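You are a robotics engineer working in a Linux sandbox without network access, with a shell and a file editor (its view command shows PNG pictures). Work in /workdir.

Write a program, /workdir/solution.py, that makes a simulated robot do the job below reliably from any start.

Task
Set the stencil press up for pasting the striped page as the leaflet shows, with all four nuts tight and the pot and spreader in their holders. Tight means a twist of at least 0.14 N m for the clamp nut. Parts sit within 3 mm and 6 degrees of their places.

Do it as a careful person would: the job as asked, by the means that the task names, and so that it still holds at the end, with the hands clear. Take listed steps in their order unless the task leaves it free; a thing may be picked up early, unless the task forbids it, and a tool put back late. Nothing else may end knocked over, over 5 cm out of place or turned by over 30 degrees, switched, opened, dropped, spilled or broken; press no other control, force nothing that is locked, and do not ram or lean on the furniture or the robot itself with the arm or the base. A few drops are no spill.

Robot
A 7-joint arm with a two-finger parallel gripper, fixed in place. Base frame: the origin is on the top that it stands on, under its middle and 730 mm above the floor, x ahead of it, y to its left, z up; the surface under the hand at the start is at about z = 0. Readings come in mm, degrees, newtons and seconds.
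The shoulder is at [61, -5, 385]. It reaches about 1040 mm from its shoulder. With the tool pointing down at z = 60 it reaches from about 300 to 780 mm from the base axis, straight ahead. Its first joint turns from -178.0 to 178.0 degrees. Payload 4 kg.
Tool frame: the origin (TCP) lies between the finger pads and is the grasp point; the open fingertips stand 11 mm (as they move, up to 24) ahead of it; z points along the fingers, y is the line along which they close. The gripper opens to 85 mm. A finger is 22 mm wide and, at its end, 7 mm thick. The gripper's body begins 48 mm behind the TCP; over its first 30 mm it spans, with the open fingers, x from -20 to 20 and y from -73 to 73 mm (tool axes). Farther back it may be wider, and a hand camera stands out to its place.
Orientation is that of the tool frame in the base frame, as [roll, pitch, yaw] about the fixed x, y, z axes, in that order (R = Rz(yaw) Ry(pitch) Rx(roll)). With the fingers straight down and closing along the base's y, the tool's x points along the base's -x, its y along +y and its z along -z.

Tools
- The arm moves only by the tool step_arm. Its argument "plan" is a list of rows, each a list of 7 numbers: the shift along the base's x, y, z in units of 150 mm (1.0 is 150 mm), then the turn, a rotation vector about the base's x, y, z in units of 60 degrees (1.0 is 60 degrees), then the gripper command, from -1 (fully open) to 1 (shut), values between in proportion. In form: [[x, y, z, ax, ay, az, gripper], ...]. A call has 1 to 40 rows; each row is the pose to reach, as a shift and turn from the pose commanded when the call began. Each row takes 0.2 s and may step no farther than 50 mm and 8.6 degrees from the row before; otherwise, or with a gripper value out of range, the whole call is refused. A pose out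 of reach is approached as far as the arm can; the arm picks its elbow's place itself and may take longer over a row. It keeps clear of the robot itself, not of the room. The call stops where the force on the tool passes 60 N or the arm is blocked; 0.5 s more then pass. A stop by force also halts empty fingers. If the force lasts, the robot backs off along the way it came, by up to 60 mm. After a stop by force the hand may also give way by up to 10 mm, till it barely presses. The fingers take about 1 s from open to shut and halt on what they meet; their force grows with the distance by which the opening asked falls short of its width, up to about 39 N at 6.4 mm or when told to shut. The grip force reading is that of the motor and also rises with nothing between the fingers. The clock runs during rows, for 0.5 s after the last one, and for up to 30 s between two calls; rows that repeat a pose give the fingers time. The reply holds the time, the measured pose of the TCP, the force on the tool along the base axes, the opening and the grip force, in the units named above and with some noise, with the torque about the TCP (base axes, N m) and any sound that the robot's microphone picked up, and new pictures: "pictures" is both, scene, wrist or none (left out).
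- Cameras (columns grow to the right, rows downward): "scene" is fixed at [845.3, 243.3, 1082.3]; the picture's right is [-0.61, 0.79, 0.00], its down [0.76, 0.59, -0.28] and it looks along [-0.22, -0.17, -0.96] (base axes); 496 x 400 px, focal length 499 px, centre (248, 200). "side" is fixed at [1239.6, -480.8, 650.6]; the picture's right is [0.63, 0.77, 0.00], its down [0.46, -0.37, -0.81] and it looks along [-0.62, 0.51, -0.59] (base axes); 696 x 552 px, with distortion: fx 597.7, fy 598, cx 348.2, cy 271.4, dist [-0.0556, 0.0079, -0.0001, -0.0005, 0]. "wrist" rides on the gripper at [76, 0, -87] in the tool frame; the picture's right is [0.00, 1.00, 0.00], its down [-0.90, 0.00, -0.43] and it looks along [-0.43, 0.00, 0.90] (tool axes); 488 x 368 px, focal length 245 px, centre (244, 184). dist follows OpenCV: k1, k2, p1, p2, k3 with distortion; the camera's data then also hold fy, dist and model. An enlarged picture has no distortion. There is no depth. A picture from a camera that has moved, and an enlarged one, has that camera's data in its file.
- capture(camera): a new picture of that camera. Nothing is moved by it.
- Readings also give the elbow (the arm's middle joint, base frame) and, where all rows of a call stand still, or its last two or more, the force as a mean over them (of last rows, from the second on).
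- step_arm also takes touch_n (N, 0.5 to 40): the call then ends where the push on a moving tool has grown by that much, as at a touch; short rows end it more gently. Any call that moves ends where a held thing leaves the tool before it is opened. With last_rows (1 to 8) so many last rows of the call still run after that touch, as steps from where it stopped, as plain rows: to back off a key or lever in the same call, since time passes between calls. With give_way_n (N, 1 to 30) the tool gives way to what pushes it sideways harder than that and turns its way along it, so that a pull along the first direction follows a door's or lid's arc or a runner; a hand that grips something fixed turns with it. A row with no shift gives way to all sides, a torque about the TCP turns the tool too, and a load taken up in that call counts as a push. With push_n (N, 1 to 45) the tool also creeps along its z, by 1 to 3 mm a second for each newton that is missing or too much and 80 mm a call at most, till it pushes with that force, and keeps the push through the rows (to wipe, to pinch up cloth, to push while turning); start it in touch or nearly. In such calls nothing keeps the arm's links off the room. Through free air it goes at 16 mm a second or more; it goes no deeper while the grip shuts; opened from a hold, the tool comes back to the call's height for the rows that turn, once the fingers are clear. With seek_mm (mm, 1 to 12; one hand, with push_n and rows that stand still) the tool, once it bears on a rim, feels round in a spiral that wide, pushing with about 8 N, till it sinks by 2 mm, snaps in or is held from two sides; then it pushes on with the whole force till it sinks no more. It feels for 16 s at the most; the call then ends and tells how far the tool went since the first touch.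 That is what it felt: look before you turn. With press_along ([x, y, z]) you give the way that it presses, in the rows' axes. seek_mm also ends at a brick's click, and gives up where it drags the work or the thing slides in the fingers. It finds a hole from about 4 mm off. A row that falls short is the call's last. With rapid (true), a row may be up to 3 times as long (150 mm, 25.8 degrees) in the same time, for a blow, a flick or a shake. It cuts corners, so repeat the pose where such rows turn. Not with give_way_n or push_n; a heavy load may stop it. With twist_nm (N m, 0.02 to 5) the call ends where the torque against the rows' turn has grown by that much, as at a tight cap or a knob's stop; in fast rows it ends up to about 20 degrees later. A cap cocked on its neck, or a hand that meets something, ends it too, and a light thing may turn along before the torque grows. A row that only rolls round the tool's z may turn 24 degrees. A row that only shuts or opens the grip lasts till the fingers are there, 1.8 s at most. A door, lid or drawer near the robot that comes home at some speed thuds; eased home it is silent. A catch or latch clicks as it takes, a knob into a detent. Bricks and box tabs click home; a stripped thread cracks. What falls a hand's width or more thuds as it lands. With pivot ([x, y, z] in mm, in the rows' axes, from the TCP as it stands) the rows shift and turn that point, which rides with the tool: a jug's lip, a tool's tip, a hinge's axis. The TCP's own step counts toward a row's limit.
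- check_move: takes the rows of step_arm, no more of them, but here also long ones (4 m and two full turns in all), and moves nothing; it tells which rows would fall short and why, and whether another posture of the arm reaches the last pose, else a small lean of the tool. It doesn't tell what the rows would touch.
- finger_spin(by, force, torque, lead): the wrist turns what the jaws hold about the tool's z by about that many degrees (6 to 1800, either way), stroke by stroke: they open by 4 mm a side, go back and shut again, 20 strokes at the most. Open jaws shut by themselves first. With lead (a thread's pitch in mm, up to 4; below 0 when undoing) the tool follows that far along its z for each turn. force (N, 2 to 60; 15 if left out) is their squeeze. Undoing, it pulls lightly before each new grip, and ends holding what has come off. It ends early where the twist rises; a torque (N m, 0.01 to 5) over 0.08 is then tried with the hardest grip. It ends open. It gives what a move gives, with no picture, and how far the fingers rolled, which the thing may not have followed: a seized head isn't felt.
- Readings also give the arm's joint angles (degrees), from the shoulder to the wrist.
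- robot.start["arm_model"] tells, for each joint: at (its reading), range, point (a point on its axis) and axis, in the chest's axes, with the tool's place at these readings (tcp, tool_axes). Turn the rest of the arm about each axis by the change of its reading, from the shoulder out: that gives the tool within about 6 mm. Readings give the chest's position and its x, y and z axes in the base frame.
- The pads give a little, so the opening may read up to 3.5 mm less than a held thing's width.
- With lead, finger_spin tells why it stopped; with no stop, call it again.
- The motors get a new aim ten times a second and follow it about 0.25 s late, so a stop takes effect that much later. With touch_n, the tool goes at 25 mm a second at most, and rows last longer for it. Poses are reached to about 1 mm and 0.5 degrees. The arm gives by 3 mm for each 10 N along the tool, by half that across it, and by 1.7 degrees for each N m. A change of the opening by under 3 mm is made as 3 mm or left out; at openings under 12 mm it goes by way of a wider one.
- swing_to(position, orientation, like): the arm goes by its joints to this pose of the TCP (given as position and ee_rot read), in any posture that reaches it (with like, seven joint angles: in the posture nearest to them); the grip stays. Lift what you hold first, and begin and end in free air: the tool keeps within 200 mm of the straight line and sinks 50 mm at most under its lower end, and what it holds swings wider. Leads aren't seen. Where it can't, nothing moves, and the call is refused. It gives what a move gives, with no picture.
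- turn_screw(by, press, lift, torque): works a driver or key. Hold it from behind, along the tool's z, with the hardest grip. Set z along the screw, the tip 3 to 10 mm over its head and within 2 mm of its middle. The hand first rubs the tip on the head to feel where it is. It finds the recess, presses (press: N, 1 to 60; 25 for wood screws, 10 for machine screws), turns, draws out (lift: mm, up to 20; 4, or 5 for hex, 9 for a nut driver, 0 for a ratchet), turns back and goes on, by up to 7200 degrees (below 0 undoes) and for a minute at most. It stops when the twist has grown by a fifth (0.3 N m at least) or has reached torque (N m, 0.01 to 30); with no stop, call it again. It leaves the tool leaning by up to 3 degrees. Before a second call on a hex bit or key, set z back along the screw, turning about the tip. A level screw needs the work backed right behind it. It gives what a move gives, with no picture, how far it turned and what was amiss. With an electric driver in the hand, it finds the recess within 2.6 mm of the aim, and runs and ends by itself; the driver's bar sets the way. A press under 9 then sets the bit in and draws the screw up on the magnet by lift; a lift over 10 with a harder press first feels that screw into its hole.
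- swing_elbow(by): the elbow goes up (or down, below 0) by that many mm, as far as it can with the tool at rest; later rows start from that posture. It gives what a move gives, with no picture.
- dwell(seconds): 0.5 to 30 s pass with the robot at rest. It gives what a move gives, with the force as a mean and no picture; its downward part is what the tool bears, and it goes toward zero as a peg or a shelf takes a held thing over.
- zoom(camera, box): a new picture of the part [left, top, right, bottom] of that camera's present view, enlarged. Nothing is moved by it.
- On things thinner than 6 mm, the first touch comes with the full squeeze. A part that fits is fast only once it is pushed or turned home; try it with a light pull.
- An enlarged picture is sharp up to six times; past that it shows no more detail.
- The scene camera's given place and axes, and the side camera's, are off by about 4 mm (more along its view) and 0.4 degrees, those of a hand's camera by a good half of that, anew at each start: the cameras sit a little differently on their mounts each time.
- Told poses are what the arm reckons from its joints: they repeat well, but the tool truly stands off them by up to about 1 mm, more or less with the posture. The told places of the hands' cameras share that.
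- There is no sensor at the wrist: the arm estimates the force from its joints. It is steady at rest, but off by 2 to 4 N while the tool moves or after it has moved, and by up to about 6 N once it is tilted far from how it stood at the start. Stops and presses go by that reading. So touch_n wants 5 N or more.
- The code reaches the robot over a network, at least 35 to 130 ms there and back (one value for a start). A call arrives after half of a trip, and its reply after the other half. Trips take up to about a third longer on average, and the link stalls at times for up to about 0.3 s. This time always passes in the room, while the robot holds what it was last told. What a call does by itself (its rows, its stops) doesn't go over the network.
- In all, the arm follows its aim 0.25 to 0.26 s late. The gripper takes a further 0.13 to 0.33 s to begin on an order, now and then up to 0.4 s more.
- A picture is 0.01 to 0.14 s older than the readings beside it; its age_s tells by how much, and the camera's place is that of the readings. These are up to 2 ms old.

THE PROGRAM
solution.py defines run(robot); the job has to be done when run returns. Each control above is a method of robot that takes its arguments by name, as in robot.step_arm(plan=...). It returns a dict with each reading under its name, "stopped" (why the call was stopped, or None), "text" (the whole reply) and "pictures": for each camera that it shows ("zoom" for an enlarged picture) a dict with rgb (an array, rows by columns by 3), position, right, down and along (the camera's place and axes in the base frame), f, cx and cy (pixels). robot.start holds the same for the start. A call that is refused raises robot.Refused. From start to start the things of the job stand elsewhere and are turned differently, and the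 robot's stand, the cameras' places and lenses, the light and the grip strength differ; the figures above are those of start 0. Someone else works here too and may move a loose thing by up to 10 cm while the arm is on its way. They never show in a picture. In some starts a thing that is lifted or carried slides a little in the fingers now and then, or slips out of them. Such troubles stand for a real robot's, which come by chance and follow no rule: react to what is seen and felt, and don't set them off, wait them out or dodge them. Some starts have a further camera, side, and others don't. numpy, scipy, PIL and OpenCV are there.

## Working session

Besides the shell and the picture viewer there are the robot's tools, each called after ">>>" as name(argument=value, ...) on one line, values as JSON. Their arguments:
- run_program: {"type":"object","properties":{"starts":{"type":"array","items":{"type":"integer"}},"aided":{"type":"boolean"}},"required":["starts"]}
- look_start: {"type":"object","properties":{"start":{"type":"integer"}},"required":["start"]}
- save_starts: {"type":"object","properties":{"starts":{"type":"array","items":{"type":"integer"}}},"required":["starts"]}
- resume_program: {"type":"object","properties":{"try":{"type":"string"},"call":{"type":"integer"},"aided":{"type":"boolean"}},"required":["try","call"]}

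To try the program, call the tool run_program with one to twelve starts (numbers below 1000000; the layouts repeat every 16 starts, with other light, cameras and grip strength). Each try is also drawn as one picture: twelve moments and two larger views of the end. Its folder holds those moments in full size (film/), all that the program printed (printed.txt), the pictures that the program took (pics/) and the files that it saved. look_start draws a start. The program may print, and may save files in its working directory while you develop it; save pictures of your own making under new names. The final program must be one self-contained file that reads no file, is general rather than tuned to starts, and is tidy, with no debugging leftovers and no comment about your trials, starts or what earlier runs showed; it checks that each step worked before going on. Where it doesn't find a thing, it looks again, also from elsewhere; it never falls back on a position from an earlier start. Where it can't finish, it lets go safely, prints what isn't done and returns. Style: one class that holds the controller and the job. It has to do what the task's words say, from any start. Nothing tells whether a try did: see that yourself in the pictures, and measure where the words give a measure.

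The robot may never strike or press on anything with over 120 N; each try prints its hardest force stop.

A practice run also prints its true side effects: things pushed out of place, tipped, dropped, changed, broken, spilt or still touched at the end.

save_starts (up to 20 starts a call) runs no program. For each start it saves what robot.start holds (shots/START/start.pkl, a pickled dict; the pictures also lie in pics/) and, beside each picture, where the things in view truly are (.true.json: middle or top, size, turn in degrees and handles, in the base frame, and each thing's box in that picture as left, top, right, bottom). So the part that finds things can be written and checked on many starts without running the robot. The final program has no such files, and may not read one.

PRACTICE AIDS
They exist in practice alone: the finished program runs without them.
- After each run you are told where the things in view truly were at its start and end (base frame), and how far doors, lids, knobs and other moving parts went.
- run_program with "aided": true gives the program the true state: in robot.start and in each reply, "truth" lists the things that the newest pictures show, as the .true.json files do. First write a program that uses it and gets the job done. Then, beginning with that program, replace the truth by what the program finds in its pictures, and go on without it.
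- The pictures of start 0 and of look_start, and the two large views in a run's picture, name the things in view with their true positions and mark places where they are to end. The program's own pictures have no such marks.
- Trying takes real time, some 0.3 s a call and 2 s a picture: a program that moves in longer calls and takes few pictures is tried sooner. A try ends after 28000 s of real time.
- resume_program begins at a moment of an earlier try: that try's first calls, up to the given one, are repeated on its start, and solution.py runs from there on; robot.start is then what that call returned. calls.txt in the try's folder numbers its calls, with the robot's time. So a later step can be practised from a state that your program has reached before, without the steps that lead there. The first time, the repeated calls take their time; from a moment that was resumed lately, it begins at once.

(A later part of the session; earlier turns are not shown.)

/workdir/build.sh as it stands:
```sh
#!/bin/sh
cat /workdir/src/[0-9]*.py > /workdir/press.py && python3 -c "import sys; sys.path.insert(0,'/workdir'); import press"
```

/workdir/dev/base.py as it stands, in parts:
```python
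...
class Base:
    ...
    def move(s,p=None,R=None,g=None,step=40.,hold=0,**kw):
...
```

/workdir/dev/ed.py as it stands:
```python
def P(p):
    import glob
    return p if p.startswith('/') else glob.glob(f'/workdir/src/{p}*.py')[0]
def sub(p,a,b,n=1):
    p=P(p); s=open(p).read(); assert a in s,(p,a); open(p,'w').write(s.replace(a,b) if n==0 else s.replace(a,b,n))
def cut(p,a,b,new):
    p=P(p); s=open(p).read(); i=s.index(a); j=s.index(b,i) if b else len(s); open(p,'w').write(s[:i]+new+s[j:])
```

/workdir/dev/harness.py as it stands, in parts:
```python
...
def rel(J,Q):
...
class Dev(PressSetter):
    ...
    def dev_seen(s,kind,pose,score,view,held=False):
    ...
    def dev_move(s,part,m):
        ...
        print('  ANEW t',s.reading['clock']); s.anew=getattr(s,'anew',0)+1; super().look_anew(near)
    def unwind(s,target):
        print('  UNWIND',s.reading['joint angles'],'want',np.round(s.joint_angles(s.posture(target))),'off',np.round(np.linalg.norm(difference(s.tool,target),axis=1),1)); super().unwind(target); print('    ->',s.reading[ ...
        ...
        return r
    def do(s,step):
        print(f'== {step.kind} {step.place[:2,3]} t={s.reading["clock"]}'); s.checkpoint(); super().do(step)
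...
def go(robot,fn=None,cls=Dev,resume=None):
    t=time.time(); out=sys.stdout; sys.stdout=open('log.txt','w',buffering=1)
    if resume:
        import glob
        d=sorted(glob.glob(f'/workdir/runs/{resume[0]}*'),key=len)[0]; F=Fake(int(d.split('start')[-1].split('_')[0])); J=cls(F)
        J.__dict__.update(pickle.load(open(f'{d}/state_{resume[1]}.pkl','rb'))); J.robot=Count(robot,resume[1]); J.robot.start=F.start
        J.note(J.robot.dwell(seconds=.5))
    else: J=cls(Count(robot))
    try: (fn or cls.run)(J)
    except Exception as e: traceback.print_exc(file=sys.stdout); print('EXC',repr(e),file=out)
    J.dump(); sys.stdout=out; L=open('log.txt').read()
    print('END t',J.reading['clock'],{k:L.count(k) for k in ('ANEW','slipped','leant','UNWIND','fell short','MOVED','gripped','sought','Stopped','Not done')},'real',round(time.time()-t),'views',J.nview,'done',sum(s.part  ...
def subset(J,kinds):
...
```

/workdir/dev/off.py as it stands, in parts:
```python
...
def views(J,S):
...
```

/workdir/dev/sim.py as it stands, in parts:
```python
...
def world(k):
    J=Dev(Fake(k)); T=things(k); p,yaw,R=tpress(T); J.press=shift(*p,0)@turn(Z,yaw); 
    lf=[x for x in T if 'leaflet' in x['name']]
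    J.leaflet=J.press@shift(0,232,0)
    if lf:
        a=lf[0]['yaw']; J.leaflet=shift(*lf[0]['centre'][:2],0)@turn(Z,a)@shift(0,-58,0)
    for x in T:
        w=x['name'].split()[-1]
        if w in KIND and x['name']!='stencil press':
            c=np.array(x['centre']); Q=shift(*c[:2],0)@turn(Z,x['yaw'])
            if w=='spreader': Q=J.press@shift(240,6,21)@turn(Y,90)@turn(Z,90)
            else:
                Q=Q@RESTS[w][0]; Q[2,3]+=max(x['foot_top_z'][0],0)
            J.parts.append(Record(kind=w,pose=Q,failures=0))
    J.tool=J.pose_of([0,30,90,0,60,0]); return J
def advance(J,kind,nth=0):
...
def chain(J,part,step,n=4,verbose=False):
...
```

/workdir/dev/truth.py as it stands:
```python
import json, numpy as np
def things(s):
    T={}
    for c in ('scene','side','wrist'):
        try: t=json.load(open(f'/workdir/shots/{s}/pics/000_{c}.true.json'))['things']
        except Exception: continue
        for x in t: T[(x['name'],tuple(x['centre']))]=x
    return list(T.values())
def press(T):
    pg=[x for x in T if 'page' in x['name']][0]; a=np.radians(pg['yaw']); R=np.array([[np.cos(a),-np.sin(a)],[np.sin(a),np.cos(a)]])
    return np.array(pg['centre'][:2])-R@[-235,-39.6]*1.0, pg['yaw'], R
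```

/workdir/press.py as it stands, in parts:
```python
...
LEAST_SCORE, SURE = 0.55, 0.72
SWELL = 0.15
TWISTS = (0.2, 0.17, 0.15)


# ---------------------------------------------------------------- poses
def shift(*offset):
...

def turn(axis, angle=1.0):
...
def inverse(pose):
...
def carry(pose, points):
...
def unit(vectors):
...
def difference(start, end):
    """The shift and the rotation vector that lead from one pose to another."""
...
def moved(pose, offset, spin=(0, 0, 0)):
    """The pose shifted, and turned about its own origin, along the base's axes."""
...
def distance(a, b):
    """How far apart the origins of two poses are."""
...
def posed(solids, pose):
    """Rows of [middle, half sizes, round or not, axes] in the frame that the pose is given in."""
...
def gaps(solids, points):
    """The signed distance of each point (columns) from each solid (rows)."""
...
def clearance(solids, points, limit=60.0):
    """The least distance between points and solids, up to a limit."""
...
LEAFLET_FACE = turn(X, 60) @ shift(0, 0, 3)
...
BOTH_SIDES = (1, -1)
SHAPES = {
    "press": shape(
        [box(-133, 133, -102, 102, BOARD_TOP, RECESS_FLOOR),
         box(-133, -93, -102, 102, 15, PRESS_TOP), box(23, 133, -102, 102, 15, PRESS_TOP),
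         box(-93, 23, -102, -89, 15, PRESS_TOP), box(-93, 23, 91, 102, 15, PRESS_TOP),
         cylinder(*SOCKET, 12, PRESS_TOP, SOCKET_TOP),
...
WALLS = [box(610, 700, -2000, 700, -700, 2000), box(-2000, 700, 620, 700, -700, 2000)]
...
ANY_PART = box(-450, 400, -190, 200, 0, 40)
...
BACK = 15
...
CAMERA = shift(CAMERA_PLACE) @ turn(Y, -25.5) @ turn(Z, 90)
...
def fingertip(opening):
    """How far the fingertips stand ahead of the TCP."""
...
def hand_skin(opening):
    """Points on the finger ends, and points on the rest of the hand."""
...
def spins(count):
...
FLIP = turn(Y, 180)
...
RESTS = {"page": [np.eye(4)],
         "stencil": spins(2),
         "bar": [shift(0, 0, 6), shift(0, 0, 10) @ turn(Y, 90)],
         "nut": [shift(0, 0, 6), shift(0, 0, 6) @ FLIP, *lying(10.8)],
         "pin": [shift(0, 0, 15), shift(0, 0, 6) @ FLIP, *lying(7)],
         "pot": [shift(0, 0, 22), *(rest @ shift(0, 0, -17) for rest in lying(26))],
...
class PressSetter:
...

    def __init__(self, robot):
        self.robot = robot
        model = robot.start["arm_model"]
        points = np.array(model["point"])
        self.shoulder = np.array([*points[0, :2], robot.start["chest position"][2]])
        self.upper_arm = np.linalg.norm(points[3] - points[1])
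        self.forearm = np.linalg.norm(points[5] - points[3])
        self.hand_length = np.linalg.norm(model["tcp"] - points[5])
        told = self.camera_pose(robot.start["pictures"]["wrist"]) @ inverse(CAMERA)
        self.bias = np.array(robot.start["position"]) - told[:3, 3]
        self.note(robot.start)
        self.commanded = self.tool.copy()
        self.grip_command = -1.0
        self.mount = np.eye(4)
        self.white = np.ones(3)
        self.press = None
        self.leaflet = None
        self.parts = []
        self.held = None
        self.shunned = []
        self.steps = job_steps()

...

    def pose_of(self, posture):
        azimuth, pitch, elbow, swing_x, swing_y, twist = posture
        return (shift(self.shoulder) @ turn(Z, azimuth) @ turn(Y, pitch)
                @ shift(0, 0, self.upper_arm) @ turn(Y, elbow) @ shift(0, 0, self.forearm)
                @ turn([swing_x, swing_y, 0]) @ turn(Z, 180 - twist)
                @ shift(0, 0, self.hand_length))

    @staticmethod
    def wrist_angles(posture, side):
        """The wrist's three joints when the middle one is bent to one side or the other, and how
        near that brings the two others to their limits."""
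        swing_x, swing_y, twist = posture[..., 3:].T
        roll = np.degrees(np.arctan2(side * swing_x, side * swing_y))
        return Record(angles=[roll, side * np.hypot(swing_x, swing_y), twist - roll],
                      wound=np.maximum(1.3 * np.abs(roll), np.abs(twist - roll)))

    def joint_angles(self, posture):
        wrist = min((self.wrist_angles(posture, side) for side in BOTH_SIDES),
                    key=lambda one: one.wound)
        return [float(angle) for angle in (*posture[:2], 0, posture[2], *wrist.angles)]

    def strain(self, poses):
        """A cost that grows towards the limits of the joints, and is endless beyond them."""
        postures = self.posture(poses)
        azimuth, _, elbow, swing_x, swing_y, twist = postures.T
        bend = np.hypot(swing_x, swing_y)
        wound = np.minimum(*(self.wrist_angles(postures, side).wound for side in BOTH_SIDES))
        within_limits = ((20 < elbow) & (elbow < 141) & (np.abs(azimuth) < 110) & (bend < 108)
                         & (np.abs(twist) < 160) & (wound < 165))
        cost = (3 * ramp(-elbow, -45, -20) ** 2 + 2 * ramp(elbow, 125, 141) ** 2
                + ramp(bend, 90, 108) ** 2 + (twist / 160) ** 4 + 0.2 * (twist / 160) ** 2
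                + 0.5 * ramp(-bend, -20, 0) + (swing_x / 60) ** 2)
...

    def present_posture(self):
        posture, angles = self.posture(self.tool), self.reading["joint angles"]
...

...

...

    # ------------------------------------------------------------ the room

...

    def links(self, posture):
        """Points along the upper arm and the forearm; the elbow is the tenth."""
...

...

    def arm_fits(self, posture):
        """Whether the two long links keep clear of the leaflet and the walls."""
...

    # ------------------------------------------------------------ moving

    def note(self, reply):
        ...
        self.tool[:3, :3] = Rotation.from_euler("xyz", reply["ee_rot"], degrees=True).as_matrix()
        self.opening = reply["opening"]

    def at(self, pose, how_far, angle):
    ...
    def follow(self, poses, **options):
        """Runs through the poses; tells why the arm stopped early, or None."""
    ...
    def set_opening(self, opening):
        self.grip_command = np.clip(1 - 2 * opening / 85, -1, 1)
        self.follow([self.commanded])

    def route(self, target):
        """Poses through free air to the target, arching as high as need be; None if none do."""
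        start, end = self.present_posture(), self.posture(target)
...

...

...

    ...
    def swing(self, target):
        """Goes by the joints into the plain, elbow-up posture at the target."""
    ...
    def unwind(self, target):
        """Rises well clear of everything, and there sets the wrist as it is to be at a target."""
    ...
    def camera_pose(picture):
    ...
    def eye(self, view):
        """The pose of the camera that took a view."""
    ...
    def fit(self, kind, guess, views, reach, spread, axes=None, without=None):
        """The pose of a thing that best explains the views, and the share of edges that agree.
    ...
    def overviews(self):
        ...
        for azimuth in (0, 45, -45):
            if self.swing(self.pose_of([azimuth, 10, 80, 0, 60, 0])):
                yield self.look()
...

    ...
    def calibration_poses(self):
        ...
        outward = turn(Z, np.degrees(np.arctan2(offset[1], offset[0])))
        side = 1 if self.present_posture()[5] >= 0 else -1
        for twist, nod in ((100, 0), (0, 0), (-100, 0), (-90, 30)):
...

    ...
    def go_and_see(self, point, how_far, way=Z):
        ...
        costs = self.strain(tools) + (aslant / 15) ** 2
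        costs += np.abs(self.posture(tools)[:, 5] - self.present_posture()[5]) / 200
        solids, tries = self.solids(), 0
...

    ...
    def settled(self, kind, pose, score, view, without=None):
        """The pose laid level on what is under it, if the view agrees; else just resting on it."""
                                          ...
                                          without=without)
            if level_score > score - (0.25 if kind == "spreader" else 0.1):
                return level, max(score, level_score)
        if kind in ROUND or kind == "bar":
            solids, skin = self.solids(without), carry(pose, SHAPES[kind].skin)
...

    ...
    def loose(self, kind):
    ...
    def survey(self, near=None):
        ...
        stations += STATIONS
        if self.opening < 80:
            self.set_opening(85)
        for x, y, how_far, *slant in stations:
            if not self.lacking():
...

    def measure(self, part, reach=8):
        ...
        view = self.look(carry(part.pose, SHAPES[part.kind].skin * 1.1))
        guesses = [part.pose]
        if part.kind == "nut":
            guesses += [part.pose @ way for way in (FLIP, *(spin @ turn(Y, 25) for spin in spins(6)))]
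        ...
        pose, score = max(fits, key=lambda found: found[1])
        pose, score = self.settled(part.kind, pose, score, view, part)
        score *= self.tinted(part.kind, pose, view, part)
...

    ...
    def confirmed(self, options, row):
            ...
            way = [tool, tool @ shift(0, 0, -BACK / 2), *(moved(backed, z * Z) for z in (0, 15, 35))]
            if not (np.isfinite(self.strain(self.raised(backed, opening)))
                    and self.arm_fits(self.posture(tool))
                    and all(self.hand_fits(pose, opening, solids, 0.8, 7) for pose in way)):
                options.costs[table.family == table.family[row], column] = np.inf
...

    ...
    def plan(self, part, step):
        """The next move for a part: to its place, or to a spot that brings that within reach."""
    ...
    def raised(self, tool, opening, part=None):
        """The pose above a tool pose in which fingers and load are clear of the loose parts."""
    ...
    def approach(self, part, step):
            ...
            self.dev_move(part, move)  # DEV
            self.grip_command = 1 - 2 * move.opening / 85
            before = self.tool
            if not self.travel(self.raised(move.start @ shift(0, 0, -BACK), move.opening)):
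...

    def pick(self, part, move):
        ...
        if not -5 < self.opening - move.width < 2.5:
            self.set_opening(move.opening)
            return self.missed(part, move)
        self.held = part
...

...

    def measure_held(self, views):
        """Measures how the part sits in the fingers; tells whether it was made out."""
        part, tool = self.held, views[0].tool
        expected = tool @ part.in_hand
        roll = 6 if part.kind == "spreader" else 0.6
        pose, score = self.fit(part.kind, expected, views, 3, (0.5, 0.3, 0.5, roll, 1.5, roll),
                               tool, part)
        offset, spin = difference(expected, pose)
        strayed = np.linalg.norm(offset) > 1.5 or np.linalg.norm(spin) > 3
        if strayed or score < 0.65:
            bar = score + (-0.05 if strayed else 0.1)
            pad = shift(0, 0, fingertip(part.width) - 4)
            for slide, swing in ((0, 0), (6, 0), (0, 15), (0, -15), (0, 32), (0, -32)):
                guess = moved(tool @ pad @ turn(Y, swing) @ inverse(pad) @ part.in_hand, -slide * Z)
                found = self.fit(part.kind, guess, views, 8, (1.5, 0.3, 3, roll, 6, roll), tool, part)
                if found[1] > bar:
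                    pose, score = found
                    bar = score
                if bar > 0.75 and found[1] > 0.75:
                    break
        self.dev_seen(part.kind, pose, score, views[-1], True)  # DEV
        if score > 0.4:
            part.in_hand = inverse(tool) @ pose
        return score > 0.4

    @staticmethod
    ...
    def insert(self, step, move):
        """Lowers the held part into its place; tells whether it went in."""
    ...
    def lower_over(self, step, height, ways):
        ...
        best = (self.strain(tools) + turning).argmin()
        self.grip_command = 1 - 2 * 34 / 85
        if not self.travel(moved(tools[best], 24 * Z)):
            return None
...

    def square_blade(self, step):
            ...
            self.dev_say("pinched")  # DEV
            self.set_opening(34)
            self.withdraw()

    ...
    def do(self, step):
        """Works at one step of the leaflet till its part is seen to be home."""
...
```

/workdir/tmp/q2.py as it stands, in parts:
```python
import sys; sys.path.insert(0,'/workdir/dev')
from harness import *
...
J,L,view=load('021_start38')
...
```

```bash
cd /workdir && cp -r src src_ctx5 && cat > tmp/e1.py <<'E'
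import sys; sys.path.insert(0,'/workdir/dev')
from ed import *
cut('20','    def __init__(self, robot):','        self.commanded = self.tool.copy()\n        self.grip_command = -1.0','''    def __init__(self, robot):
        self.robot = robot
        told = self.camera_pose(robot.start["pictures"]["wrist"]) @ inverse(CAMERA)
        self.bias = np.array(robot.start["position"]) - told[:3, 3]
        self.note(robot.start)
        model, chest = robot.start["arm_model"], robot.start["chest position"]
        points = np.array(model["point"]) + chest
        self.arm = Record(points=points, axes=unit(np.array(model["axis"])), angles=self.angles,
                          tool=self.tool)
        self.shoulder = np.array([*points[0, :2], chest[2]])
        self.upper_arm = np.linalg.norm(points[3] - points[1])
        self.forearm = np.linalg.norm(points[5] - points[3])
        self.hand_length = np.linalg.norm(self.tool[:3, 3] - points[5])
''')
cut('20','    def pose_of(self, posture):','    @staticmethod\n    def wrist_angles','''    def chain(self, angles):
        """The tool's pose, and points along the upper arm and the forearm, at joint angles."""
        motion, joints = np.eye(4), []
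        for point, axis, change in zip(self.arm.points, self.arm.axes, angles - self.arm.angles):
            joints.append(carry(motion, point))
            motion = motion @ shift(point) @ turn(axis, change) @ shift(-point)
        return Record(tool=motion @ self.arm.tool, upper_arm=np.linspace(joints[1], joints[3], 10),
                      forearm=np.linspace(joints[3], joints[5], 10))

''')
cut('20','    def joint_angles(self, posture):','    def strain','''    def joint_angles(self, pose):
        """The joint angles for a pose, with the elbow up and the wrist as little wound as may be."""
        posture = self.posture(pose)
        wrist = min((self.wrist_angles(posture, side) for side in BOTH_SIDES),
                    key=lambda one: one.wound)
        return np.array([*posture[:2], 0, posture[2], *wrist.angles])

''')
cut('20','    def present_posture(self):','    # ------------------------------------------------------------ the room','')
cut('20','    def links(self, posture):','    # ------------------------------------------------------------ moving','''    def arm_room(self, angles):
        """How much room the two long links have to spare from the leaflet and the walls."""
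        arm = self.chain(angles)
        leaflet = posed(SHAPES["leaflet"].solids, self.leaflet @ LEAFLET_FACE)
        return min(gaps(leaflet, np.vstack([arm.upper_arm, arm.forearm])).min() - 68,
                   gaps(posed(WALLS, self.press), arm.forearm).min() - 115)

''')
sub('20','''        self.opening = reply["opening"]
''','''        self.angles = np.array(reply["joint angles"])
        self.opening = reply["opening"]
''')
cut('20','    def route(self, target):',None,'''    def swing(self, angles, target=None):
        """Goes straight by the joints; tells whether the arm got there."""
        pose = self.chain(angles).tool if target is None else target
        orientation = Rotation.from_matrix(pose[:3, :3]).as_euler("xyz", degrees=True)
        try:
            self.note(self.robot.swing_to(position=(pose[:3, 3] + self.bias).tolist(),
                                          orientation=orientation.tolist(), like=angles.tolist()))
        except self.robot.Refused as why:
            print("  REFUSED", why, self.angles, angles)  # DEV
            return False
        self.commanded = (self.tool if self.reading["stopped"] else pose).copy()
        return not self.reading["stopped"]

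    def route(self, target, arches):
        """Stops, as joint angles, on a way through free air to the target that arches no higher
        than need be; None if there is none."""
        start, end = self.angles, self.joint_angles(target)
        solids = np.vstack([self.solids(), posed([ANY_PART], self.press)])
        ends, body = hand_skin(round(self.opening))
        clouds = [ends[::4], body]
        if self.held is not None:
            clouds.append(carry(self.held.in_hand, SHAPES[self.held.kind].skin))

        def room(pose):
            return min(clearance(solids, carry(pose, cloud), 25) for cloud in clouds)

        def free(angles):
            pose = self.chain(angles).tool
            gone = np.array([distance(pose, self.tool), distance(pose, target)])
            return (self.arm_room(angles) > least_arm_room
                    and room(pose) > min(22, *(room_at_ends - 3 + 0.15 * gone)))

        def checkpoints(a, b):
            length = distance(self.chain(a).tool, self.chain(b).tool)
            return np.linspace(a, b, int(max(np.abs(b - a).max() / 7, length / 25)) + 2)[1:]

        room_at_ends = np.array([room(self.tool), room(target)])
        least_arm_room = min(self.arm_room(start) - 3, 0)
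        legs = int(np.abs(end - start)[:6].max() / 40) + 1
        for arch, edge in product(arches, (0.1, 0)):
            shares = np.linspace(edge, 1 - edge, legs + 1) if arch else np.arange(1, legs) / legs
            stops = start + np.outer(shares, end - start)
            stops[:, 1] -= arch
            # A stretched wrist would leave it open how its two other joints are to stand.
            stops[:, 5] = np.copysign(np.maximum(np.abs(stops[:, 5]), 6), stops[:, 5])
            corners = [start, *stops, end]
            if all(free(angles) for leg in zip(corners, corners[1:])
                   for angles in checkpoints(*leg)):
                return stops
        return None

    def travel(self, target):
        """Goes through free air to the target; tells whether the tool got there."""
        for attempt in range(3):
            stops = self.route(target, ARCHES[2 * attempt:])
            if stops is None:
                return False
            if all(self.swing(stop) for stop in stops):
                self.swing(self.joint_angles(target), target)
            if self.held is not None and self.opening < 3:
                return False
            if self.at(target, 3.5, 2.5):
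                return True
        return False
''')
sub('10','TWISTS = (0.2, 0.17, 0.15)\n','TWISTS = (0.2, 0.17, 0.15)\nARCHES = (0, 4, 8, 13, 20, 28, 38)\n')
sub('40','self.swing(self.pose_of([azimuth, 10, 80, 0, 60, 0]))','self.swing(np.array([azimuth, 10, 0, 80, 0, 60, 0.0]))')
sub('40','side = 1 if self.present_posture()[5] >= 0 else -1','side = 1 if self.posture(self.tool)[5] >= 0 else -1')
sub('40','self.present_posture()[5]) / 200','self.posture(self.tool)[5]) / 200')
sub('50','''            if not (np.isfinite(self.strain(self.raised(backed, opening)))
                    and self.arm_fits(self.posture(tool))
''','''            above = self.raised(backed, opening)
            if not (np.isfinite(self.strain(above))
                    and all(self.arm_room(self.joint_angles(pose)) > 2 for pose in (tool, above))
''')
sub('60','''            self.grip_command = 1 - 2 * move.opening / 85
''','''            self.set_opening(move.opening)
''')
sub('60','''        self.grip_command = 1 - 2 * 34 / 85
''','''        self.set_opening(34)
''')
sub('20','''        self.grip_command = np.clip(1 - 2 * opening / 85, -1, 1)
        self.follow([self.commanded])
''','''        command = np.clip(1 - 2 * opening / 85, -1, 1)
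        if command != self.grip_command or abs(self.opening - opening) > 3:
            self.grip_command = command
            self.follow([self.commanded])
''')
sub('40','''        if self.opening < 80:
            self.set_opening(85)
''','''        self.set_opening(85)
''')
# harness
cut('/workdir/dev/harness.py','    def unwind(s,target):','    def do(s,step):','''    def swing(s,angles,target=None):
        r=super().swing(angles,target)
        if r and (np.abs(s.angles-angles).max()>8 or not s.at(s.commanded,3,2)): print('  LANDED',s.angles,'want',angles.round(),*difference(s.commanded,s.tool))
        if not r and s.reading['stopped']: print('  SWING STOP',s.reading['stopped'],s.reading['wrist_force'],s.angles,angles.round())
        return r
    def travel(s,target):
        r=super().travel(target)
        if not r: print('  NOT ARRIVED',s.angles,'want',s.joint_angles(target).round(),rel(s,target))
        return r
''')
sub('/workdir/dev/harness.py',"'UNWIND',","'REFUSED','LANDED','SWING STOP','NOT ARR',")
sub('/workdir/dev/sim.py',"J.tool=J.pose_of([0,30,90,0,60,0]); return J","J.angles=np.array([0,30,0,90,0,60,0.]); J.tool=J.chain(J.angles).tool; return J")
E
python3 tmp/e1.py && ./build.sh && grep -n "present_posture\|pose_of\|arm_fits\|wall_gap" press.py; cat tmp/q2.py; cat tmp/p3.py; cat dev/show.py
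```

```text
import sys; sys.path.insert(0,'/workdir/dev')
from harness import *
from show import sheet
J,L,view=load('021_start38')
ims=[];lab=[]
v0=view(137); ih=inverse(v0.tool)@[e[2] for e in L['log'] if e[0]==137 and e[1]=='spreader'][0]
part=Record(kind='spreader',pose=None,in_hand=ih,width=12); J.held=part
J.parts=[Record(kind=k,pose=p) for k,p,h in L['views'][137]['parts'] if not h]
for n in (137,138,139,140,141,146):
    v=view(n); e=v.tool@ih
    p,s=J.fit('spreader',e,[v],3,(0.5,0.3,0.5,6,1.5,6),v.tool,part)
    got=[x for x in L['log'] if x[0]==n and x[1]=='spreader'][0]
    print(n,'narrow',round(s,2),difference(ih,inverse(v.tool)@p),'logged',round(got[3],2),difference(ih,inverse(v.tool)@got[2]))
    if n in(137,138,139):
        ims+=[overlay(J,v,[('spreader',p)],1.5),overlay(J,v,[('spreader',got[2])],1.5)]; lab+=[f'{n} narrow',f'{n} logged']
sheet(ims,'tmp/v.png',2,720,lab)
import os; os.environ['OMP_NUM_THREADS']='1'; os.environ['OPENBLAS_NUM_THREADS']='1'
import sys; sys.path.insert(0,'dev')
from sim import *
from multiprocessing import Pool
def f(k):
    J=world(k); out=[]; t=time.time()
    for s in J.steps:
        L=J.loose(s.kind)
        if not L: out.append(s.kind+':missing'); L=[Record(kind=s.kind,failures=0,pose=J.press@shift(-190,20,8)@RESTS[s.kind][0])]; J.parts+=L
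        out.append(s.kind[:3]+':'+'+'.join(chain(J,L[0],s))); s.part=L[0]; s.part.pose=J.press@s.place
    return f'{k} {round(time.time()-t)}s '+' '.join(out).replace(',d0.0','')
with Pool(4) as p:
    for r in p.imap(f,range(16)): print(r,flush=True)
import pickle, sys, numpy as np
from PIL import Image, ImageDraw
def sheet(ims,path,cols=3,w=None,labels=None):
    w=w or ims[0].shape[1]; h=int(w*368/488)
    rows=(len(ims)+cols-1)//cols
    W=Image.new('RGB',(cols*w,rows*h))
    for i,im in enumerate(ims):
        I=Image.fromarray(np.ascontiguousarray(im)).resize((w,h),Image.LANCZOS)
        if labels: ImageDraw.Draw(I).text((3,3),str(labels[i]),fill=(255,255,0),stroke_width=1,stroke_fill=(0,0,0))
        W.paste(I,((i%cols)*w,(i//cols)*h))
    W.save(path)
if __name__=='__main__':
    S=pickle.load(open(sys.argv[1],'rb'))
    idx=[int(x) for x in sys.argv[2].split(',')] if len(sys.argv)>2 and sys.argv[2]!='all' else range(len(S))
    cols=int(sys.argv[3]) if len(sys.argv)>3 else 3
    w=int(sys.argv[4]) if len(sys.argv)>4 else 488
    sheet([S[i]['rgb'] for i in idx],'/workdir/tmp/v.png',cols,w,[f"{i} {S[i].get('tag')}" for i in idx])
```

```bash
cd /workdir && python3 tmp/q2.py
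```

```text
137 narrow 0.77 (array([-0.06,  0.06, -0.04]), array([-0.11,  0.07, -0.12])) logged 0.77 (array([0., 0., 0.]), array([0., 0., 0.]))
138 narrow 0.59 (array([-0.01, -0.  , -0.02]), array([-0.15,  0.01,  0.15])) logged 0.74 (array([ 0.83,  0.  , -0.34]), array([-0.09, -8.2 ,  0.11]))
139 narrow 0.74 (array([-0.56,  0.1 , -0.18]), array([-0.05, -1.05, -0.08])) logged 0.74 (array([ 0.96,  0.13, -0.3 ]), array([-0.1 , -7.78, -0.24]))
140 narrow 0.71 (array([-0.62,  0.07, -0.19]), array([-0.07, -1.17,  0.01])) logged 0.71 (array([ 0.92,  0.17, -0.33]), array([-0.11, -7.82, -0.28]))
141 narrow 0.69 (array([-0.04,  0.02, -0.  ]), array([ 0.02, -0.02, -0.07])) logged 0.64 (array([ 1.41,  0.11, -0.16]), array([ 0.04, -6.4 , -0.31]))
146 narrow 0.79 (array([0.09, 0.07, 0.  ]), array([-0.28,  0.12,  0.23])) logged 0.74 (array([ 0.48,  0.02, -0.  ]), array([-0.07, -1.13,  0.34]))
```

View /workdir/tmp/v.png

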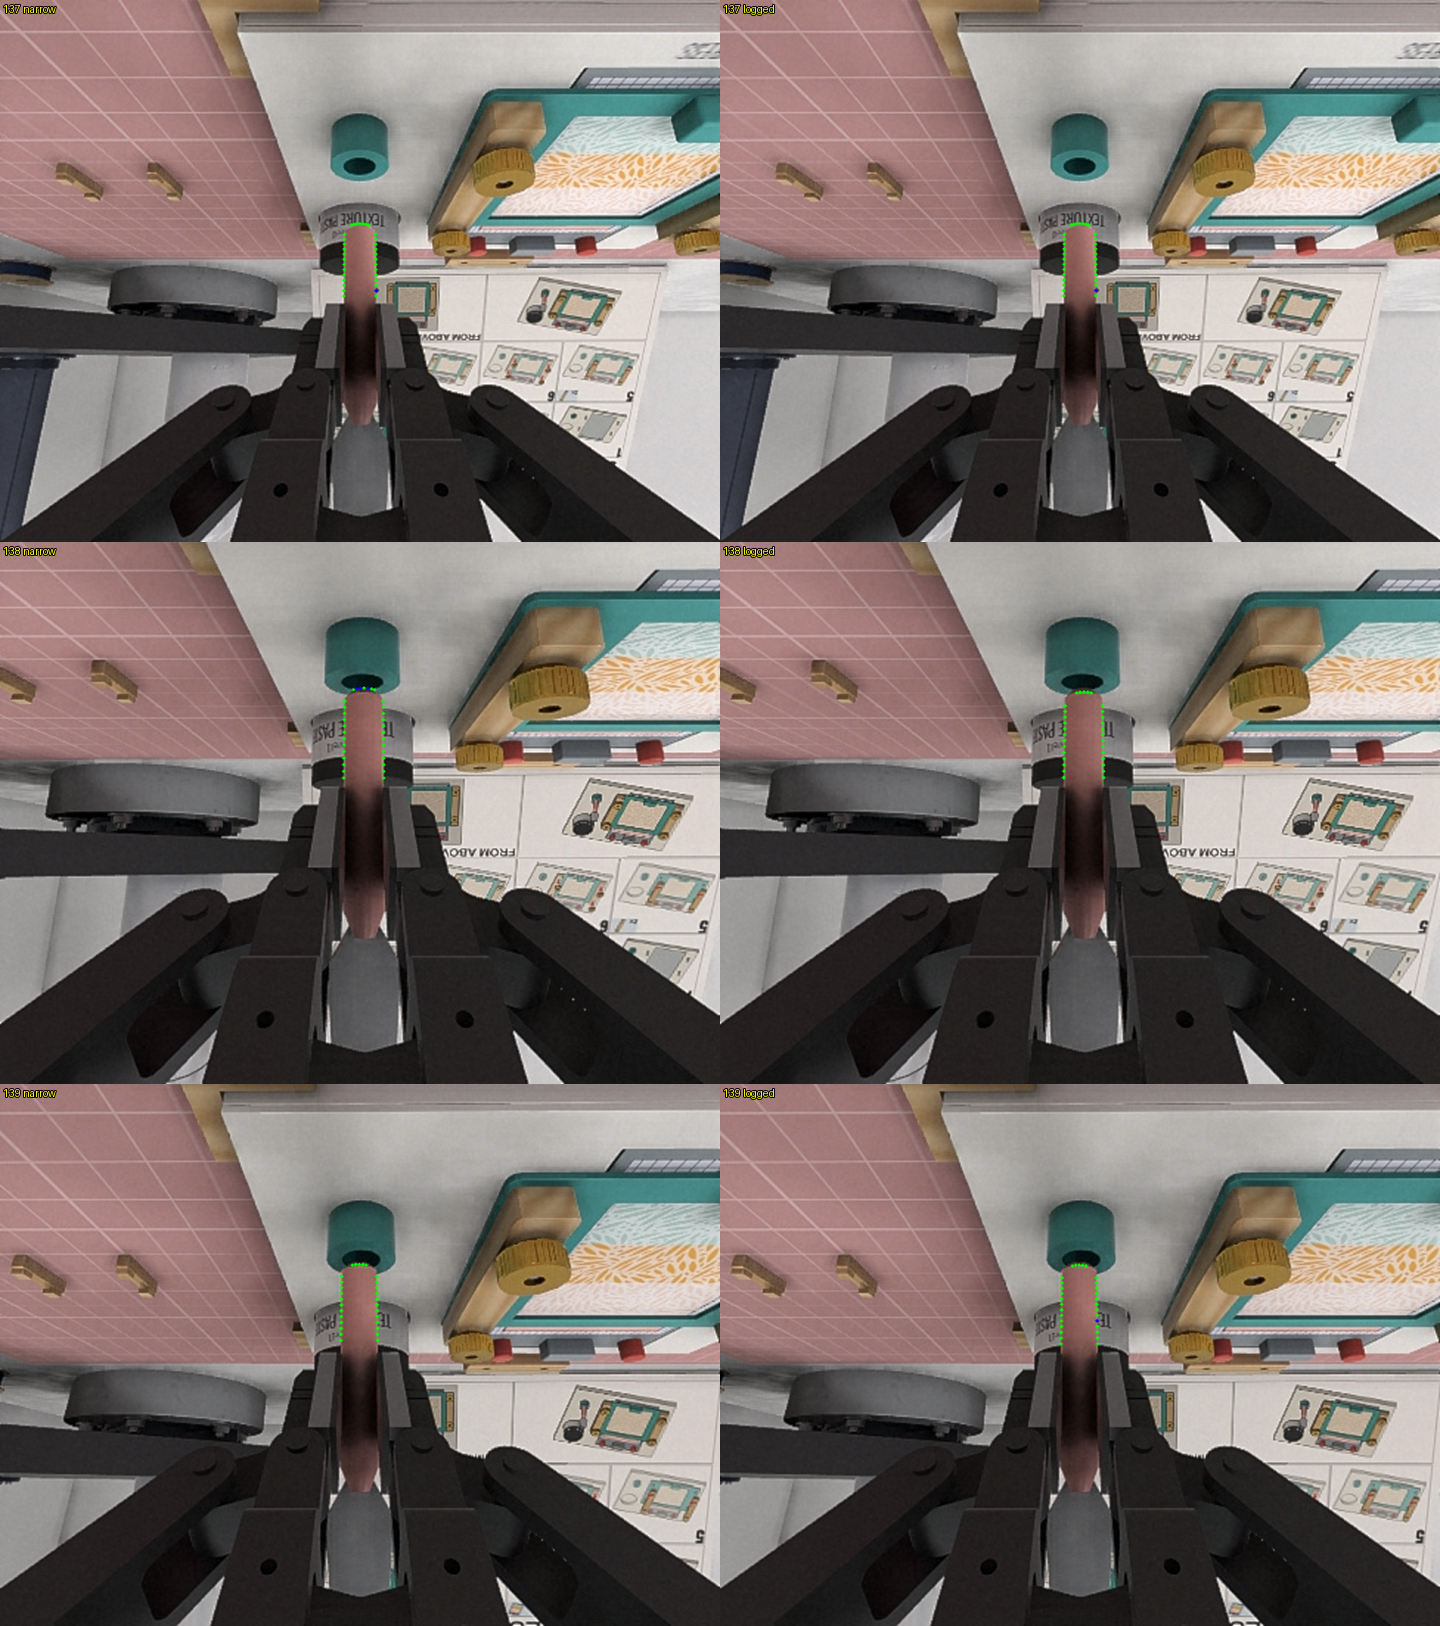

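```bash
cd /workdir && cat > tmp/e2.py <<'E'
import sys; sys.path.insert(0,'/workdir/dev')
from ed import *
cut('60','    def measure_held(self, views):','        self.dev_seen(part.kind, pose, score, views[-1], True)','''    def measure_held(self, views):
        """Measures how the part sits in the fingers; tells whether it was made out."""
        part, tool = self.held, views[0].tool
        roll, tilt, swings = 0.6, 6, (15, -15, 32, -32)
        if part.kind == "spreader":
            # Its round handle may roll, and a tilt towards the camera would not show.
            roll, tilt, swings = 6, 1.2, ()
        expected = tool @ part.in_hand
        pose, score = self.fit(part.kind, expected, views, 3,
                               (0.5, 0.3, 0.5, roll, tilt / 4, roll), tool, part)
        offset, spin = difference(expected, pose)
        strayed = np.linalg.norm(offset) > 1.5 or np.linalg.norm(spin) > 3
        if strayed or score < 0.65:
            to_beat = score + (-0.05 if strayed else 0.1)
            pad = shift(0, 0, fingertip(part.width) - 4)
            for guess in (expected, moved(expected, -6 * Z),
                          *(tool @ pad @ turn(Y, swing) @ inverse(pad) @ part.in_hand
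                            for swing in swings)):
                other, other_score = self.fit(part.kind, guess, views, 8,
                                              (1.5, 0.3, 3, roll, tilt, roll), tool, part)
                if other_score > to_beat:
                    pose, score, to_beat = other, other_score, other_score
                if min(to_beat, other_score) > 0.75:
                    break
''')
cut('40','        guesses = [part.pose]\n','        pose, score = self.settled(part.kind, pose, score, view, part)','''
        def best_fit(ways):
            return max((self.fit(part.kind, part.pose @ way, [view], reach, (5, 5, 2, 6, 6, 8),
                                 without=part) for way in ways), key=lambda found: found[1])

        pose, score = best_fit([np.eye(4), FLIP] if part.kind == "nut" else [np.eye(4)])
        if part.kind == "nut" and score < LEAST_SCORE:
            pose, score = best_fit([np.eye(4), *(spin @ turn(Y, 25) for spin in spins(6))])
''')
sub('40','''            if level_score > score - (0.25 if kind == "spreader" else 0.1):
                return level, max(score, level_score)
''','''            # The spreader lies a little rolled, which does not matter to a grip on its handle.
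            allowance = 0.1 if kind != "spreader" else 1 if abs(up[2]) < 0.08 else 0.25
            if level_score > score - allowance:
                return level, max(score, level_score)
''')
E
python3 tmp/e2.py && ./build.sh && cat > tmp/p4.py <<'E'
import os; os.environ['OMP_NUM_THREADS']='1'; os.environ['OPENBLAS_NUM_THREADS']='1'
import sys; sys.path.insert(0,'dev')
from sim import *
from multiprocessing import Pool
def f(k):
    J=world(k); out=[]; t=time.time(); tr=0
    def go_to(T,tag):
        nonlocal tr
        t0=time.time(); st=J.route(T,ARCHES); tr+=time.time()-t0
        e=J.joint_angles(T); d=np.abs(e-J.angles).max()
        if st is None: out.append(tag+':NOROUTE')
        else:
            arch=0 if not len(st) else (J.angles[1]+e[1])/2-st[:,1].mean()
            out.append(f'{tag}{len(st)+1}/{arch:.0f}/{d:.0f}')
        J.angles=e; J.tool=T
    for s in J.steps:
        L=J.loose(s.kind)
        if not L: L=[Record(kind=s.kind,failures=0,pose=J.press@shift(-190,20,8)@RESTS[s.kind][0])]; J.parts+=L
        part=L[0]; out.append('|'+s.kind[:3])
        for _ in range(4):
            m=J.plan(part,s)
            if m is None: out.append('NONE'); break
            J.opening=m.opening; go_to(J.raised(m.start@shift(0,0,-BACK),m.opening),'')
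            J.held=part; part.in_hand=m.in_hand; J.opening=m.width
            J.tool=J.raised(moved(m.start,6*Z),m.width,part); J.angles=J.joint_angles(J.tool)
            go_to(J.raised(m.end if m.staging else moved(m.end,(s.entry-8)*Z),m.width,part),'S' if m.staging else 'G')
            J.held=None; part.pose=m.target
            J.tool=J.raised(m.end@shift(0,0,-BACK),m.opening); J.angles=J.joint_angles(J.tool)
            if not m.staging: break
        s.part=part; part.pose=J.press@s.place
    return f'{k} {round(time.time()-t)}s route {tr:.1f}s '+' '.join(out)
with Pool(4) as p:
    for r in p.imap(f,range(16)): print(r,flush=True)
E
time python3 tmp/p4.py
```

```text
0 20s route 2.0s |pag 2/0/42 G4/4/51 |pin 1/0/100 G1/0/82 |pin 1/0/17 G1/0/23 |ste 1/0/40 G4/4/54 |bar 3/4/66 G3/4/75 |bar 3/4/40 G5/8/107 |nut 5/4/81 G3/4/40 |nut 1/0/15 G3/4/32 |nut 2/0/51 G4/4/86 |nut 4/4/78 G4/4/102 |pot 4/4/107 G3/4/27 |spr 4/4/60 G5/20/99
1 42s route 2.1s |pag 1/0/35 G4/4/48 |pin 1/0/18 G1/0/15 |pin 3/4/24 G3/4/22 |ste 4/4/42 G4/4/54 |bar 3/4/57 G3/4/75 |bar 1/0/70 G3/4/58 |nut 4/4/64 G4/4/68 |nut 4/4/93 G4/4/87 |nut 4/4/107 G5/13/105 |nut 5/8/90 G3/-0/103 |pot 5/4/85 G1/0/31 |spr 5/4/117 G6/13/148
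2 32s route 2.1s |pag 2/0/73 G3/4/31 |pin 1/0/26 G3/4/27 |pin 1/0/86 G1/0/77 |ste 4/4/87 G4/4/42 |bar NONE |bar 4/4/43 G4/8/66 |nut 4/4/60 G3/4/23 |nut 1/0/40 G4/4/50 |nut 4/4/46 G4/4/46 |nut 4/4/53 G4/4/49 |pot 3/4/39 G4/4/50 |spr 3/4/140 S1/0/153 5/8/106 G4/13/74
3 35s route 2.4s |pag 1/0/71 G3/4/25 |pin 4/4/53 G4/4/59 |pin 3/4/32 G4/4/47 |ste 3/4/88 G4/4/52 |bar 4/4/138 G3/4/95 |bar 4/4/42 G4/4/76 |nut 4/4/64 G3/4/34 |nut 1/0/25 G4/4/43 |nut 4/4/59 G4/4/58 |nut 4/4/60 G3/4/38 |pot 4/4/45 G4/4/106 |spr 4/4/259 S4/4/175 5/8/83 G5/13/82
4 17s route 1.9s |pag 1/0/35 G4/4/48 |pin 4/4/93 G1/0/75 |pin 1/0/75 G1/0/81 |ste 2/0/40 G4/4/54 |bar 3/4/57 G3/4/75 |bar 1/0/70 G3/4/58 |nut 4/4/57 G4/4/74 |nut 2/0/79 G4/4/64 |nut 2/0/65 G4/4/68 |nut 1/0/45 G3/4/36 |pot 4/4/44 G1/0/34 |spr 5/4/117 G6/13/148
5 23s route 2.1s |pag 2/0/46 G3/4/32 |pin 3/4/20 G3/4/25 |pin 4/4/43 G4/4/55 |ste 3/4/71 G3/4/35 |bar 4/4/62 G4/4/53 |bar 3/4/33 G4/4/46 |nut 3/4/32 G3/4/32 |nut 1/0/37 G2/0/51 |nut 2/0/58 G4/4/64 |nut 2/0/61 G1/0/37 |pot 4/4/56 G4/4/78 |spr 3/4/33 S3/4/145 6/8/124 G6/20/157
6 16s route 2.2s |pag 1/0/27 G4/4/42 |pin 1/0/73 G3/4/52 |pin 1/0/16 G1/0/27 |ste 4/4/50 G:NOROUTE |bar 3/4/47 G3/4/73 |bar 4/4/63 G5/4/85 |nut 4/4/60 G4/4/44 |nut 4/4/47 G5/4/99 |nut 5/4/86 G4/4/134 |nut 4/4/57 G1/0/27 |pot 4/4/47 G1/0/33 |spr 6/8/124 G6/13/136
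7 23s route 2.3s |pag 2/0/46 G3/4/32 |pin 1/0/23 G1/0/35 |pin 1/0/30 G1/0/28 |ste 3/4/80 G3/4/35 |bar 2/0/57 G3/4/50 |bar 4/4/55 G4/8/73 |nut 4/4/66 G1/0/37 |nut 2/0/44 G4/4/59 |nut 4/4/41 G3/4/38 |nut 2/0/69 G4/4/50 |pot 3/4/35 G4/4/52 |spr 3/4/137 S3/4/145 6/8/124 G6/20/157
8 16s route 2.1s |pag 1/0/30 G4/4/43 |pin 3/4/35 G3/4/38 |pin 1/0/10 G3/4/24 |ste 2/0/44 G4/4/47 |bar 3/4/43 G3/4/38 |bar 3/4/29 G4/4/41 |nut 4/4/71 G4/4/93 |nut 4/4/118 G4/4/132 |nut 4/4/69 G4/4/70 |nut 1/0/37 G3/4/46 |pot 3/4/37 G3/4/24 |spr 6/8/127 G6/13/148
9 29s route 1.9s |pag 2/0/73 G3/4/31 |pin 3/4/38 G1/0/17 |pin 4/4/55 G4/4/53 |ste 4/4/87 G4/4/42 |bar 4/4/76 G4/4/65 |bar NONE |nut 3/4/35 G1/0/35 |nut 1/0/35 G4/4/49 |nut 4/4/59 G4/4/65 |nut 2/0/56 G1/0/37 |pot 4/4/66 G4/4/52 |spr 3/4/140 S1/0/153 5/8/106 G4/13/74
10 30s route 2.2s |pag 1/0/71 G3/4/25 |pin 1/0/29 G3/4/34 |pin 3/4/16 G3/4/23 |ste 4/4/106 G4/4/53 |bar 4/4/74 G4/4/44 |bar 4/4/56 G4/4/74 |nut 4/4/48 G1/0/66 |nut 1/0/104 G2/0/112 |nut 4/4/59 G4/4/44 |nut 2/0/42 G1/0/25 |pot 3/4/34 G4/4/60 |spr 5/4/108 S4/4/175 5/8/83 G5/13/82
11 31s route 2.2s |pag 1/0/34 G3/4/26 |pin 1/0/19 G1/0/59 |pin 4/4/50 G3/4/37 |ste 4/4/70 G4/4/53 |bar 4/4/57 G4/4/45 |bar 4/4/48 G4/8/74 |nut 4/4/73 G4/4/66 |nut 1/0/37 G4/4/48 |nut 4/4/50 G4/4/51 |nut 2/0/42 G1/0/23 |pot 4/4/61 G4/4/87 |spr 4/4/247 S4/4/212 5/4/108 G5/13/94
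12 23s route 2.2s |pag 2/0/73 G3/4/31 |pin 3/4/31 G3/4/37 |pin 1/0/37 G3/4/23 |ste 4/4/81 G4/4/42 |bar 4/4/50 G4/4/49 |bar 3/4/29 G4/8/66 |nut 4/4/46 G2/0/40 |nut 1/0/37 G4/4/70 |nut 4/4/113 G4/4/123 |nut 4/4/47 G4/4/65 |pot 3/4/31 G4/4/55 |spr 4/4/203 S1/0/153 5/8/106 G4/13/74
13 16s route 1.4s |pag 1/0/30 G4/4/43 |pin 1/0/75 G1/0/56 |pin 3/4/21 G1/0/18 |ste 2/0/45 G4/4/47 |bar 3/4/55 G3/4/73 |bar NONE |nut 1/0/37 G4/4/53 |nut 2/0/46 G4/4/45 |nut 1/0/37 G1/0/31 |nut 3/4/40 G1/0/24 |pot 4/4/43 G1/0/30 |spr 6/8/127 G6/13/148
14 13s route 1.4s |pag 1/0/35 G4/4/48 |pin 3/4/39 G1/0/32 |pin 3/4/29 G3/4/27 |ste 4/4/42 G4/4/54 |bar 3/4/57 G3/4/75 |bar 1/0/83 G4/4/97 |nut 4/4/77 G4/4/62 |nut 1/0/14 G3/4/33 |nut 2/0/49 G5/4/82 |nut 5/4/82 G1/0/40 |pot 3/4/34 G1/0/23 |spr 5/4/117 G6/13/148
15 15s route 1.5s |pag 1/0/37 G3/4/39 |pin 3/4/44 G3/4/33 |pin 1/0/18 G1/0/23 |ste 2/0/42 G4/4/40 |bar 3/4/62 G3/4/73 |bar 1/0/81 G3/4/66 |nut 4/4/54 G4/4/73 |nut 4/4/108 G4/4/67 |nut 2/0/59 G4/4/83 |nut 4/4/51 G1/0/29 |pot 4/4/44 G1/0/28 |spr 3/4/64 S4/4/79 6/8/124 G6/13/148
real	1m41.046s
user	3m13.030s
sys	0m2.775s
```

```bash
cd /workdir && cat > tmp/p5.py <<'E'
import sys; sys.path.insert(0,'dev')
from sim import *
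J=world(6); s=advance(J,'stencil'); part=J.loose('stencil')[0]
m=J.plan(part,s); J.dev_move(part,m); print(part.pose[:3,3])
J.held=part; part.in_hand=m.in_hand; J.opening=m.width
J.tool=J.raised(moved(m.start,6*Z),m.width,part); J.angles=J.joint_angles(J.tool)
T=J.raised(moved(m.end,(s.entry-8)*Z),m.width,part); e=J.joint_angles(T); print(J.angles,e,J.tool[:3,3],T[:3,3])
solids=np.vstack([J.solids(),posed([ANY_PART],J.press)]); ends,body=hand_skin(round(J.opening)); load=carry(part.in_hand,SHAPES['stencil'].skin)
for arch in (0,4,13):
  print('arch',arch)
  for u in np.linspace(0,1,11):
    q=J.angles+u*(e-J.angles); q[1]-=arch*(0<u<1); p=J.chain(q).tool
    print(round(u,1),p[:3,3],J.arm_room(q).round(),[(round(gaps(solids,carry(p,c)).min()),gaps(solids,carry(p,c)).min(1).argmin()) for c in (ends,body,load)])
E
python3 tmp/p5.py
```

```text
MOVE stencil t=0.0 cost 2.7 stage False  from tilt 20 post [ 42.  52. 125.   1.  23.   3.] to tilt 20 post [11. 62. 78. 13. 56. 39.] grip [-45.54   0.    46.99]
[201. 117.   8.]
[ 42.2   43.13   0.   125.9    1.86  30.96   1.03] [10.8  57.71  0.   78.35 12.66 61.3  26.4 ] [242.63 158.63  92.58] [548.93  32.77  92.58]
arch 0
0.0 [242.82 160.36  92.46] 96.0 [(27, np.int64(50)), (58, np.int64(50)), (-12, np.int64(0))]
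0.1 [274.48 164.21  88.58] 96.0 [(23, np.int64(50)), (54, np.int64(50)), (-3, np.int64(0))]
0.2 [307.03 164.42  85.55] 96.0 [(20, np.int64(50)), (50, np.int64(50)), (15, np.int64(50))]
0.3 [340.05 160.91  83.4 ] 96.0 [(17, np.int64(50)), (48, np.int64(50)), (12, np.int64(50))]
0.4 [373.14 153.64  82.12] 96.0 [(16, np.int64(50)), (47, np.int64(50)), (10, np.int64(50))]
0.5 [405.87 142.61  81.71] 96.0 [(16, np.int64(50)), (47, np.int64(50)), (9, np.int64(50))]
0.6 [437.83 127.89  82.18] 96.0 [(16, np.int64(50)), (47, np.int64(50)), (5, np.int64(27))]
0.7 [468.6  109.57  83.51] 95.0 [(17, np.int64(50)), (49, np.int64(50)), (7, np.int64(27))]
0.8 [497.77  87.79  85.71] 95.0 [(20, np.int64(50)), (51, np.int64(50)), (10, np.int64(27))]
0.9 [524.96  62.75  88.75] 95.0 [(23, np.int64(50)), (54, np.int64(50)), (14, np.int64(27))]
1.0 [549.8   34.68  92.62] 95.0 [(27, np.int64(50)), (58, np.int64(50)), (18, np.int64(26))]
arch 4
0.0 [242.82 160.36  92.46] 96.0 [(27, np.int64(50)), (58, np.int64(50)), (-12, np.int64(0))]
0.1 [290.01 176.81 108.13] 96.0 [(43, np.int64(50)), (75, np.int64(50)), (14, np.int64(0))]
0.2 [323.34 176.24 106.96] 96.0 [(41, np.int64(50)), (74, np.int64(50)), (29, np.int64(50))]
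0.3 [357.06 171.86 106.63] 96.0 [(41, np.int64(50)), (72, np.int64(39)), (28, np.int64(50))]
0.4 [390.75 163.65 107.14] 96.0 [(42, np.int64(50)), (74, np.int64(50)), (29, np.int64(50))]
0.5 [423.97 151.64 108.48] 96.0 [(43, np.int64(50)), (76, np.int64(50)), (26, np.int64(27))]
0.6 [456.31 135.87 110.65] 96.0 [(45, np.int64(50)), (77, np.int64(50)), (28, np.int64(27))]
0.7 [487.35 116.48 113.64] 95.0 [(48, np.int64(50)), (80, np.int64(50)), (30, np.int64(27))]
0.8 [516.67  93.6  117.43] 95.0 [(51, np.int64(50)), (83, np.int64(50)), (34, np.int64(27))]
0.9 [543.89  67.45 122.01] 95.0 [(56, np.int64(50)), (88, np.int64(50)), (38, np.int64(27))]
1.0 [549.8   34.68  92.62] 95.0 [(27, np.int64(50)), (58, np.int64(50)), (18, np.int64(26))]
arch 13
0.0 [242.82 160.36  92.46] 96.0 [(27, np.int64(50)), (58, np.int64(50)), (-12, np.int64(0))]
0.1 [320.84 201.82 156.9 ] 96.0 [(92, np.int64(50)), (121, np.int64(39)), (50, np.int64(0))]
0.2 [355.38 199.43 159.92] 96.0 [(89, np.int64(39)), (118, np.int64(39)), (62, np.int64(50))]
0.3 [390.09 193.12 163.68] 96.0 [(94, np.int64(39)), (121, np.int64(39)), (65, np.int64(50))]
0.4 [424.55 182.88 168.19] 96.0 [(103, np.int64(50)), (130, np.int64(39)), (69, np.int64(50))]
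0.5 [458.31 168.75 173.42] 96.0 [(108, np.int64(50)), (141, np.int64(50)), (73, np.int64(50))]
0.6 [490.95 150.83 179.36] 96.0 [(113, np.int64(50)), (147, np.int64(50)), (79, np.int64(50))]
0.7 [522.04 129.25 186.  ] 95.0 [(120, np.int64(50)), (152, np.int64(50)), (85, np.int64(50))]
0.8 [551.18 104.2  193.31] 95.0 [(127, np.int64(50)), (159, np.int64(50)), (92, np.int64(50))]
0.9 [577.97  75.91 201.25] 95.0 [(134, np.int64(50)), (166, np.int64(50)), (100, np.int64(50))]
1.0 [549.8   34.68  92.62] 95.0 [(27, np.int64(50)), (58, np.int64(50)), (18, np.int64(26))]
```

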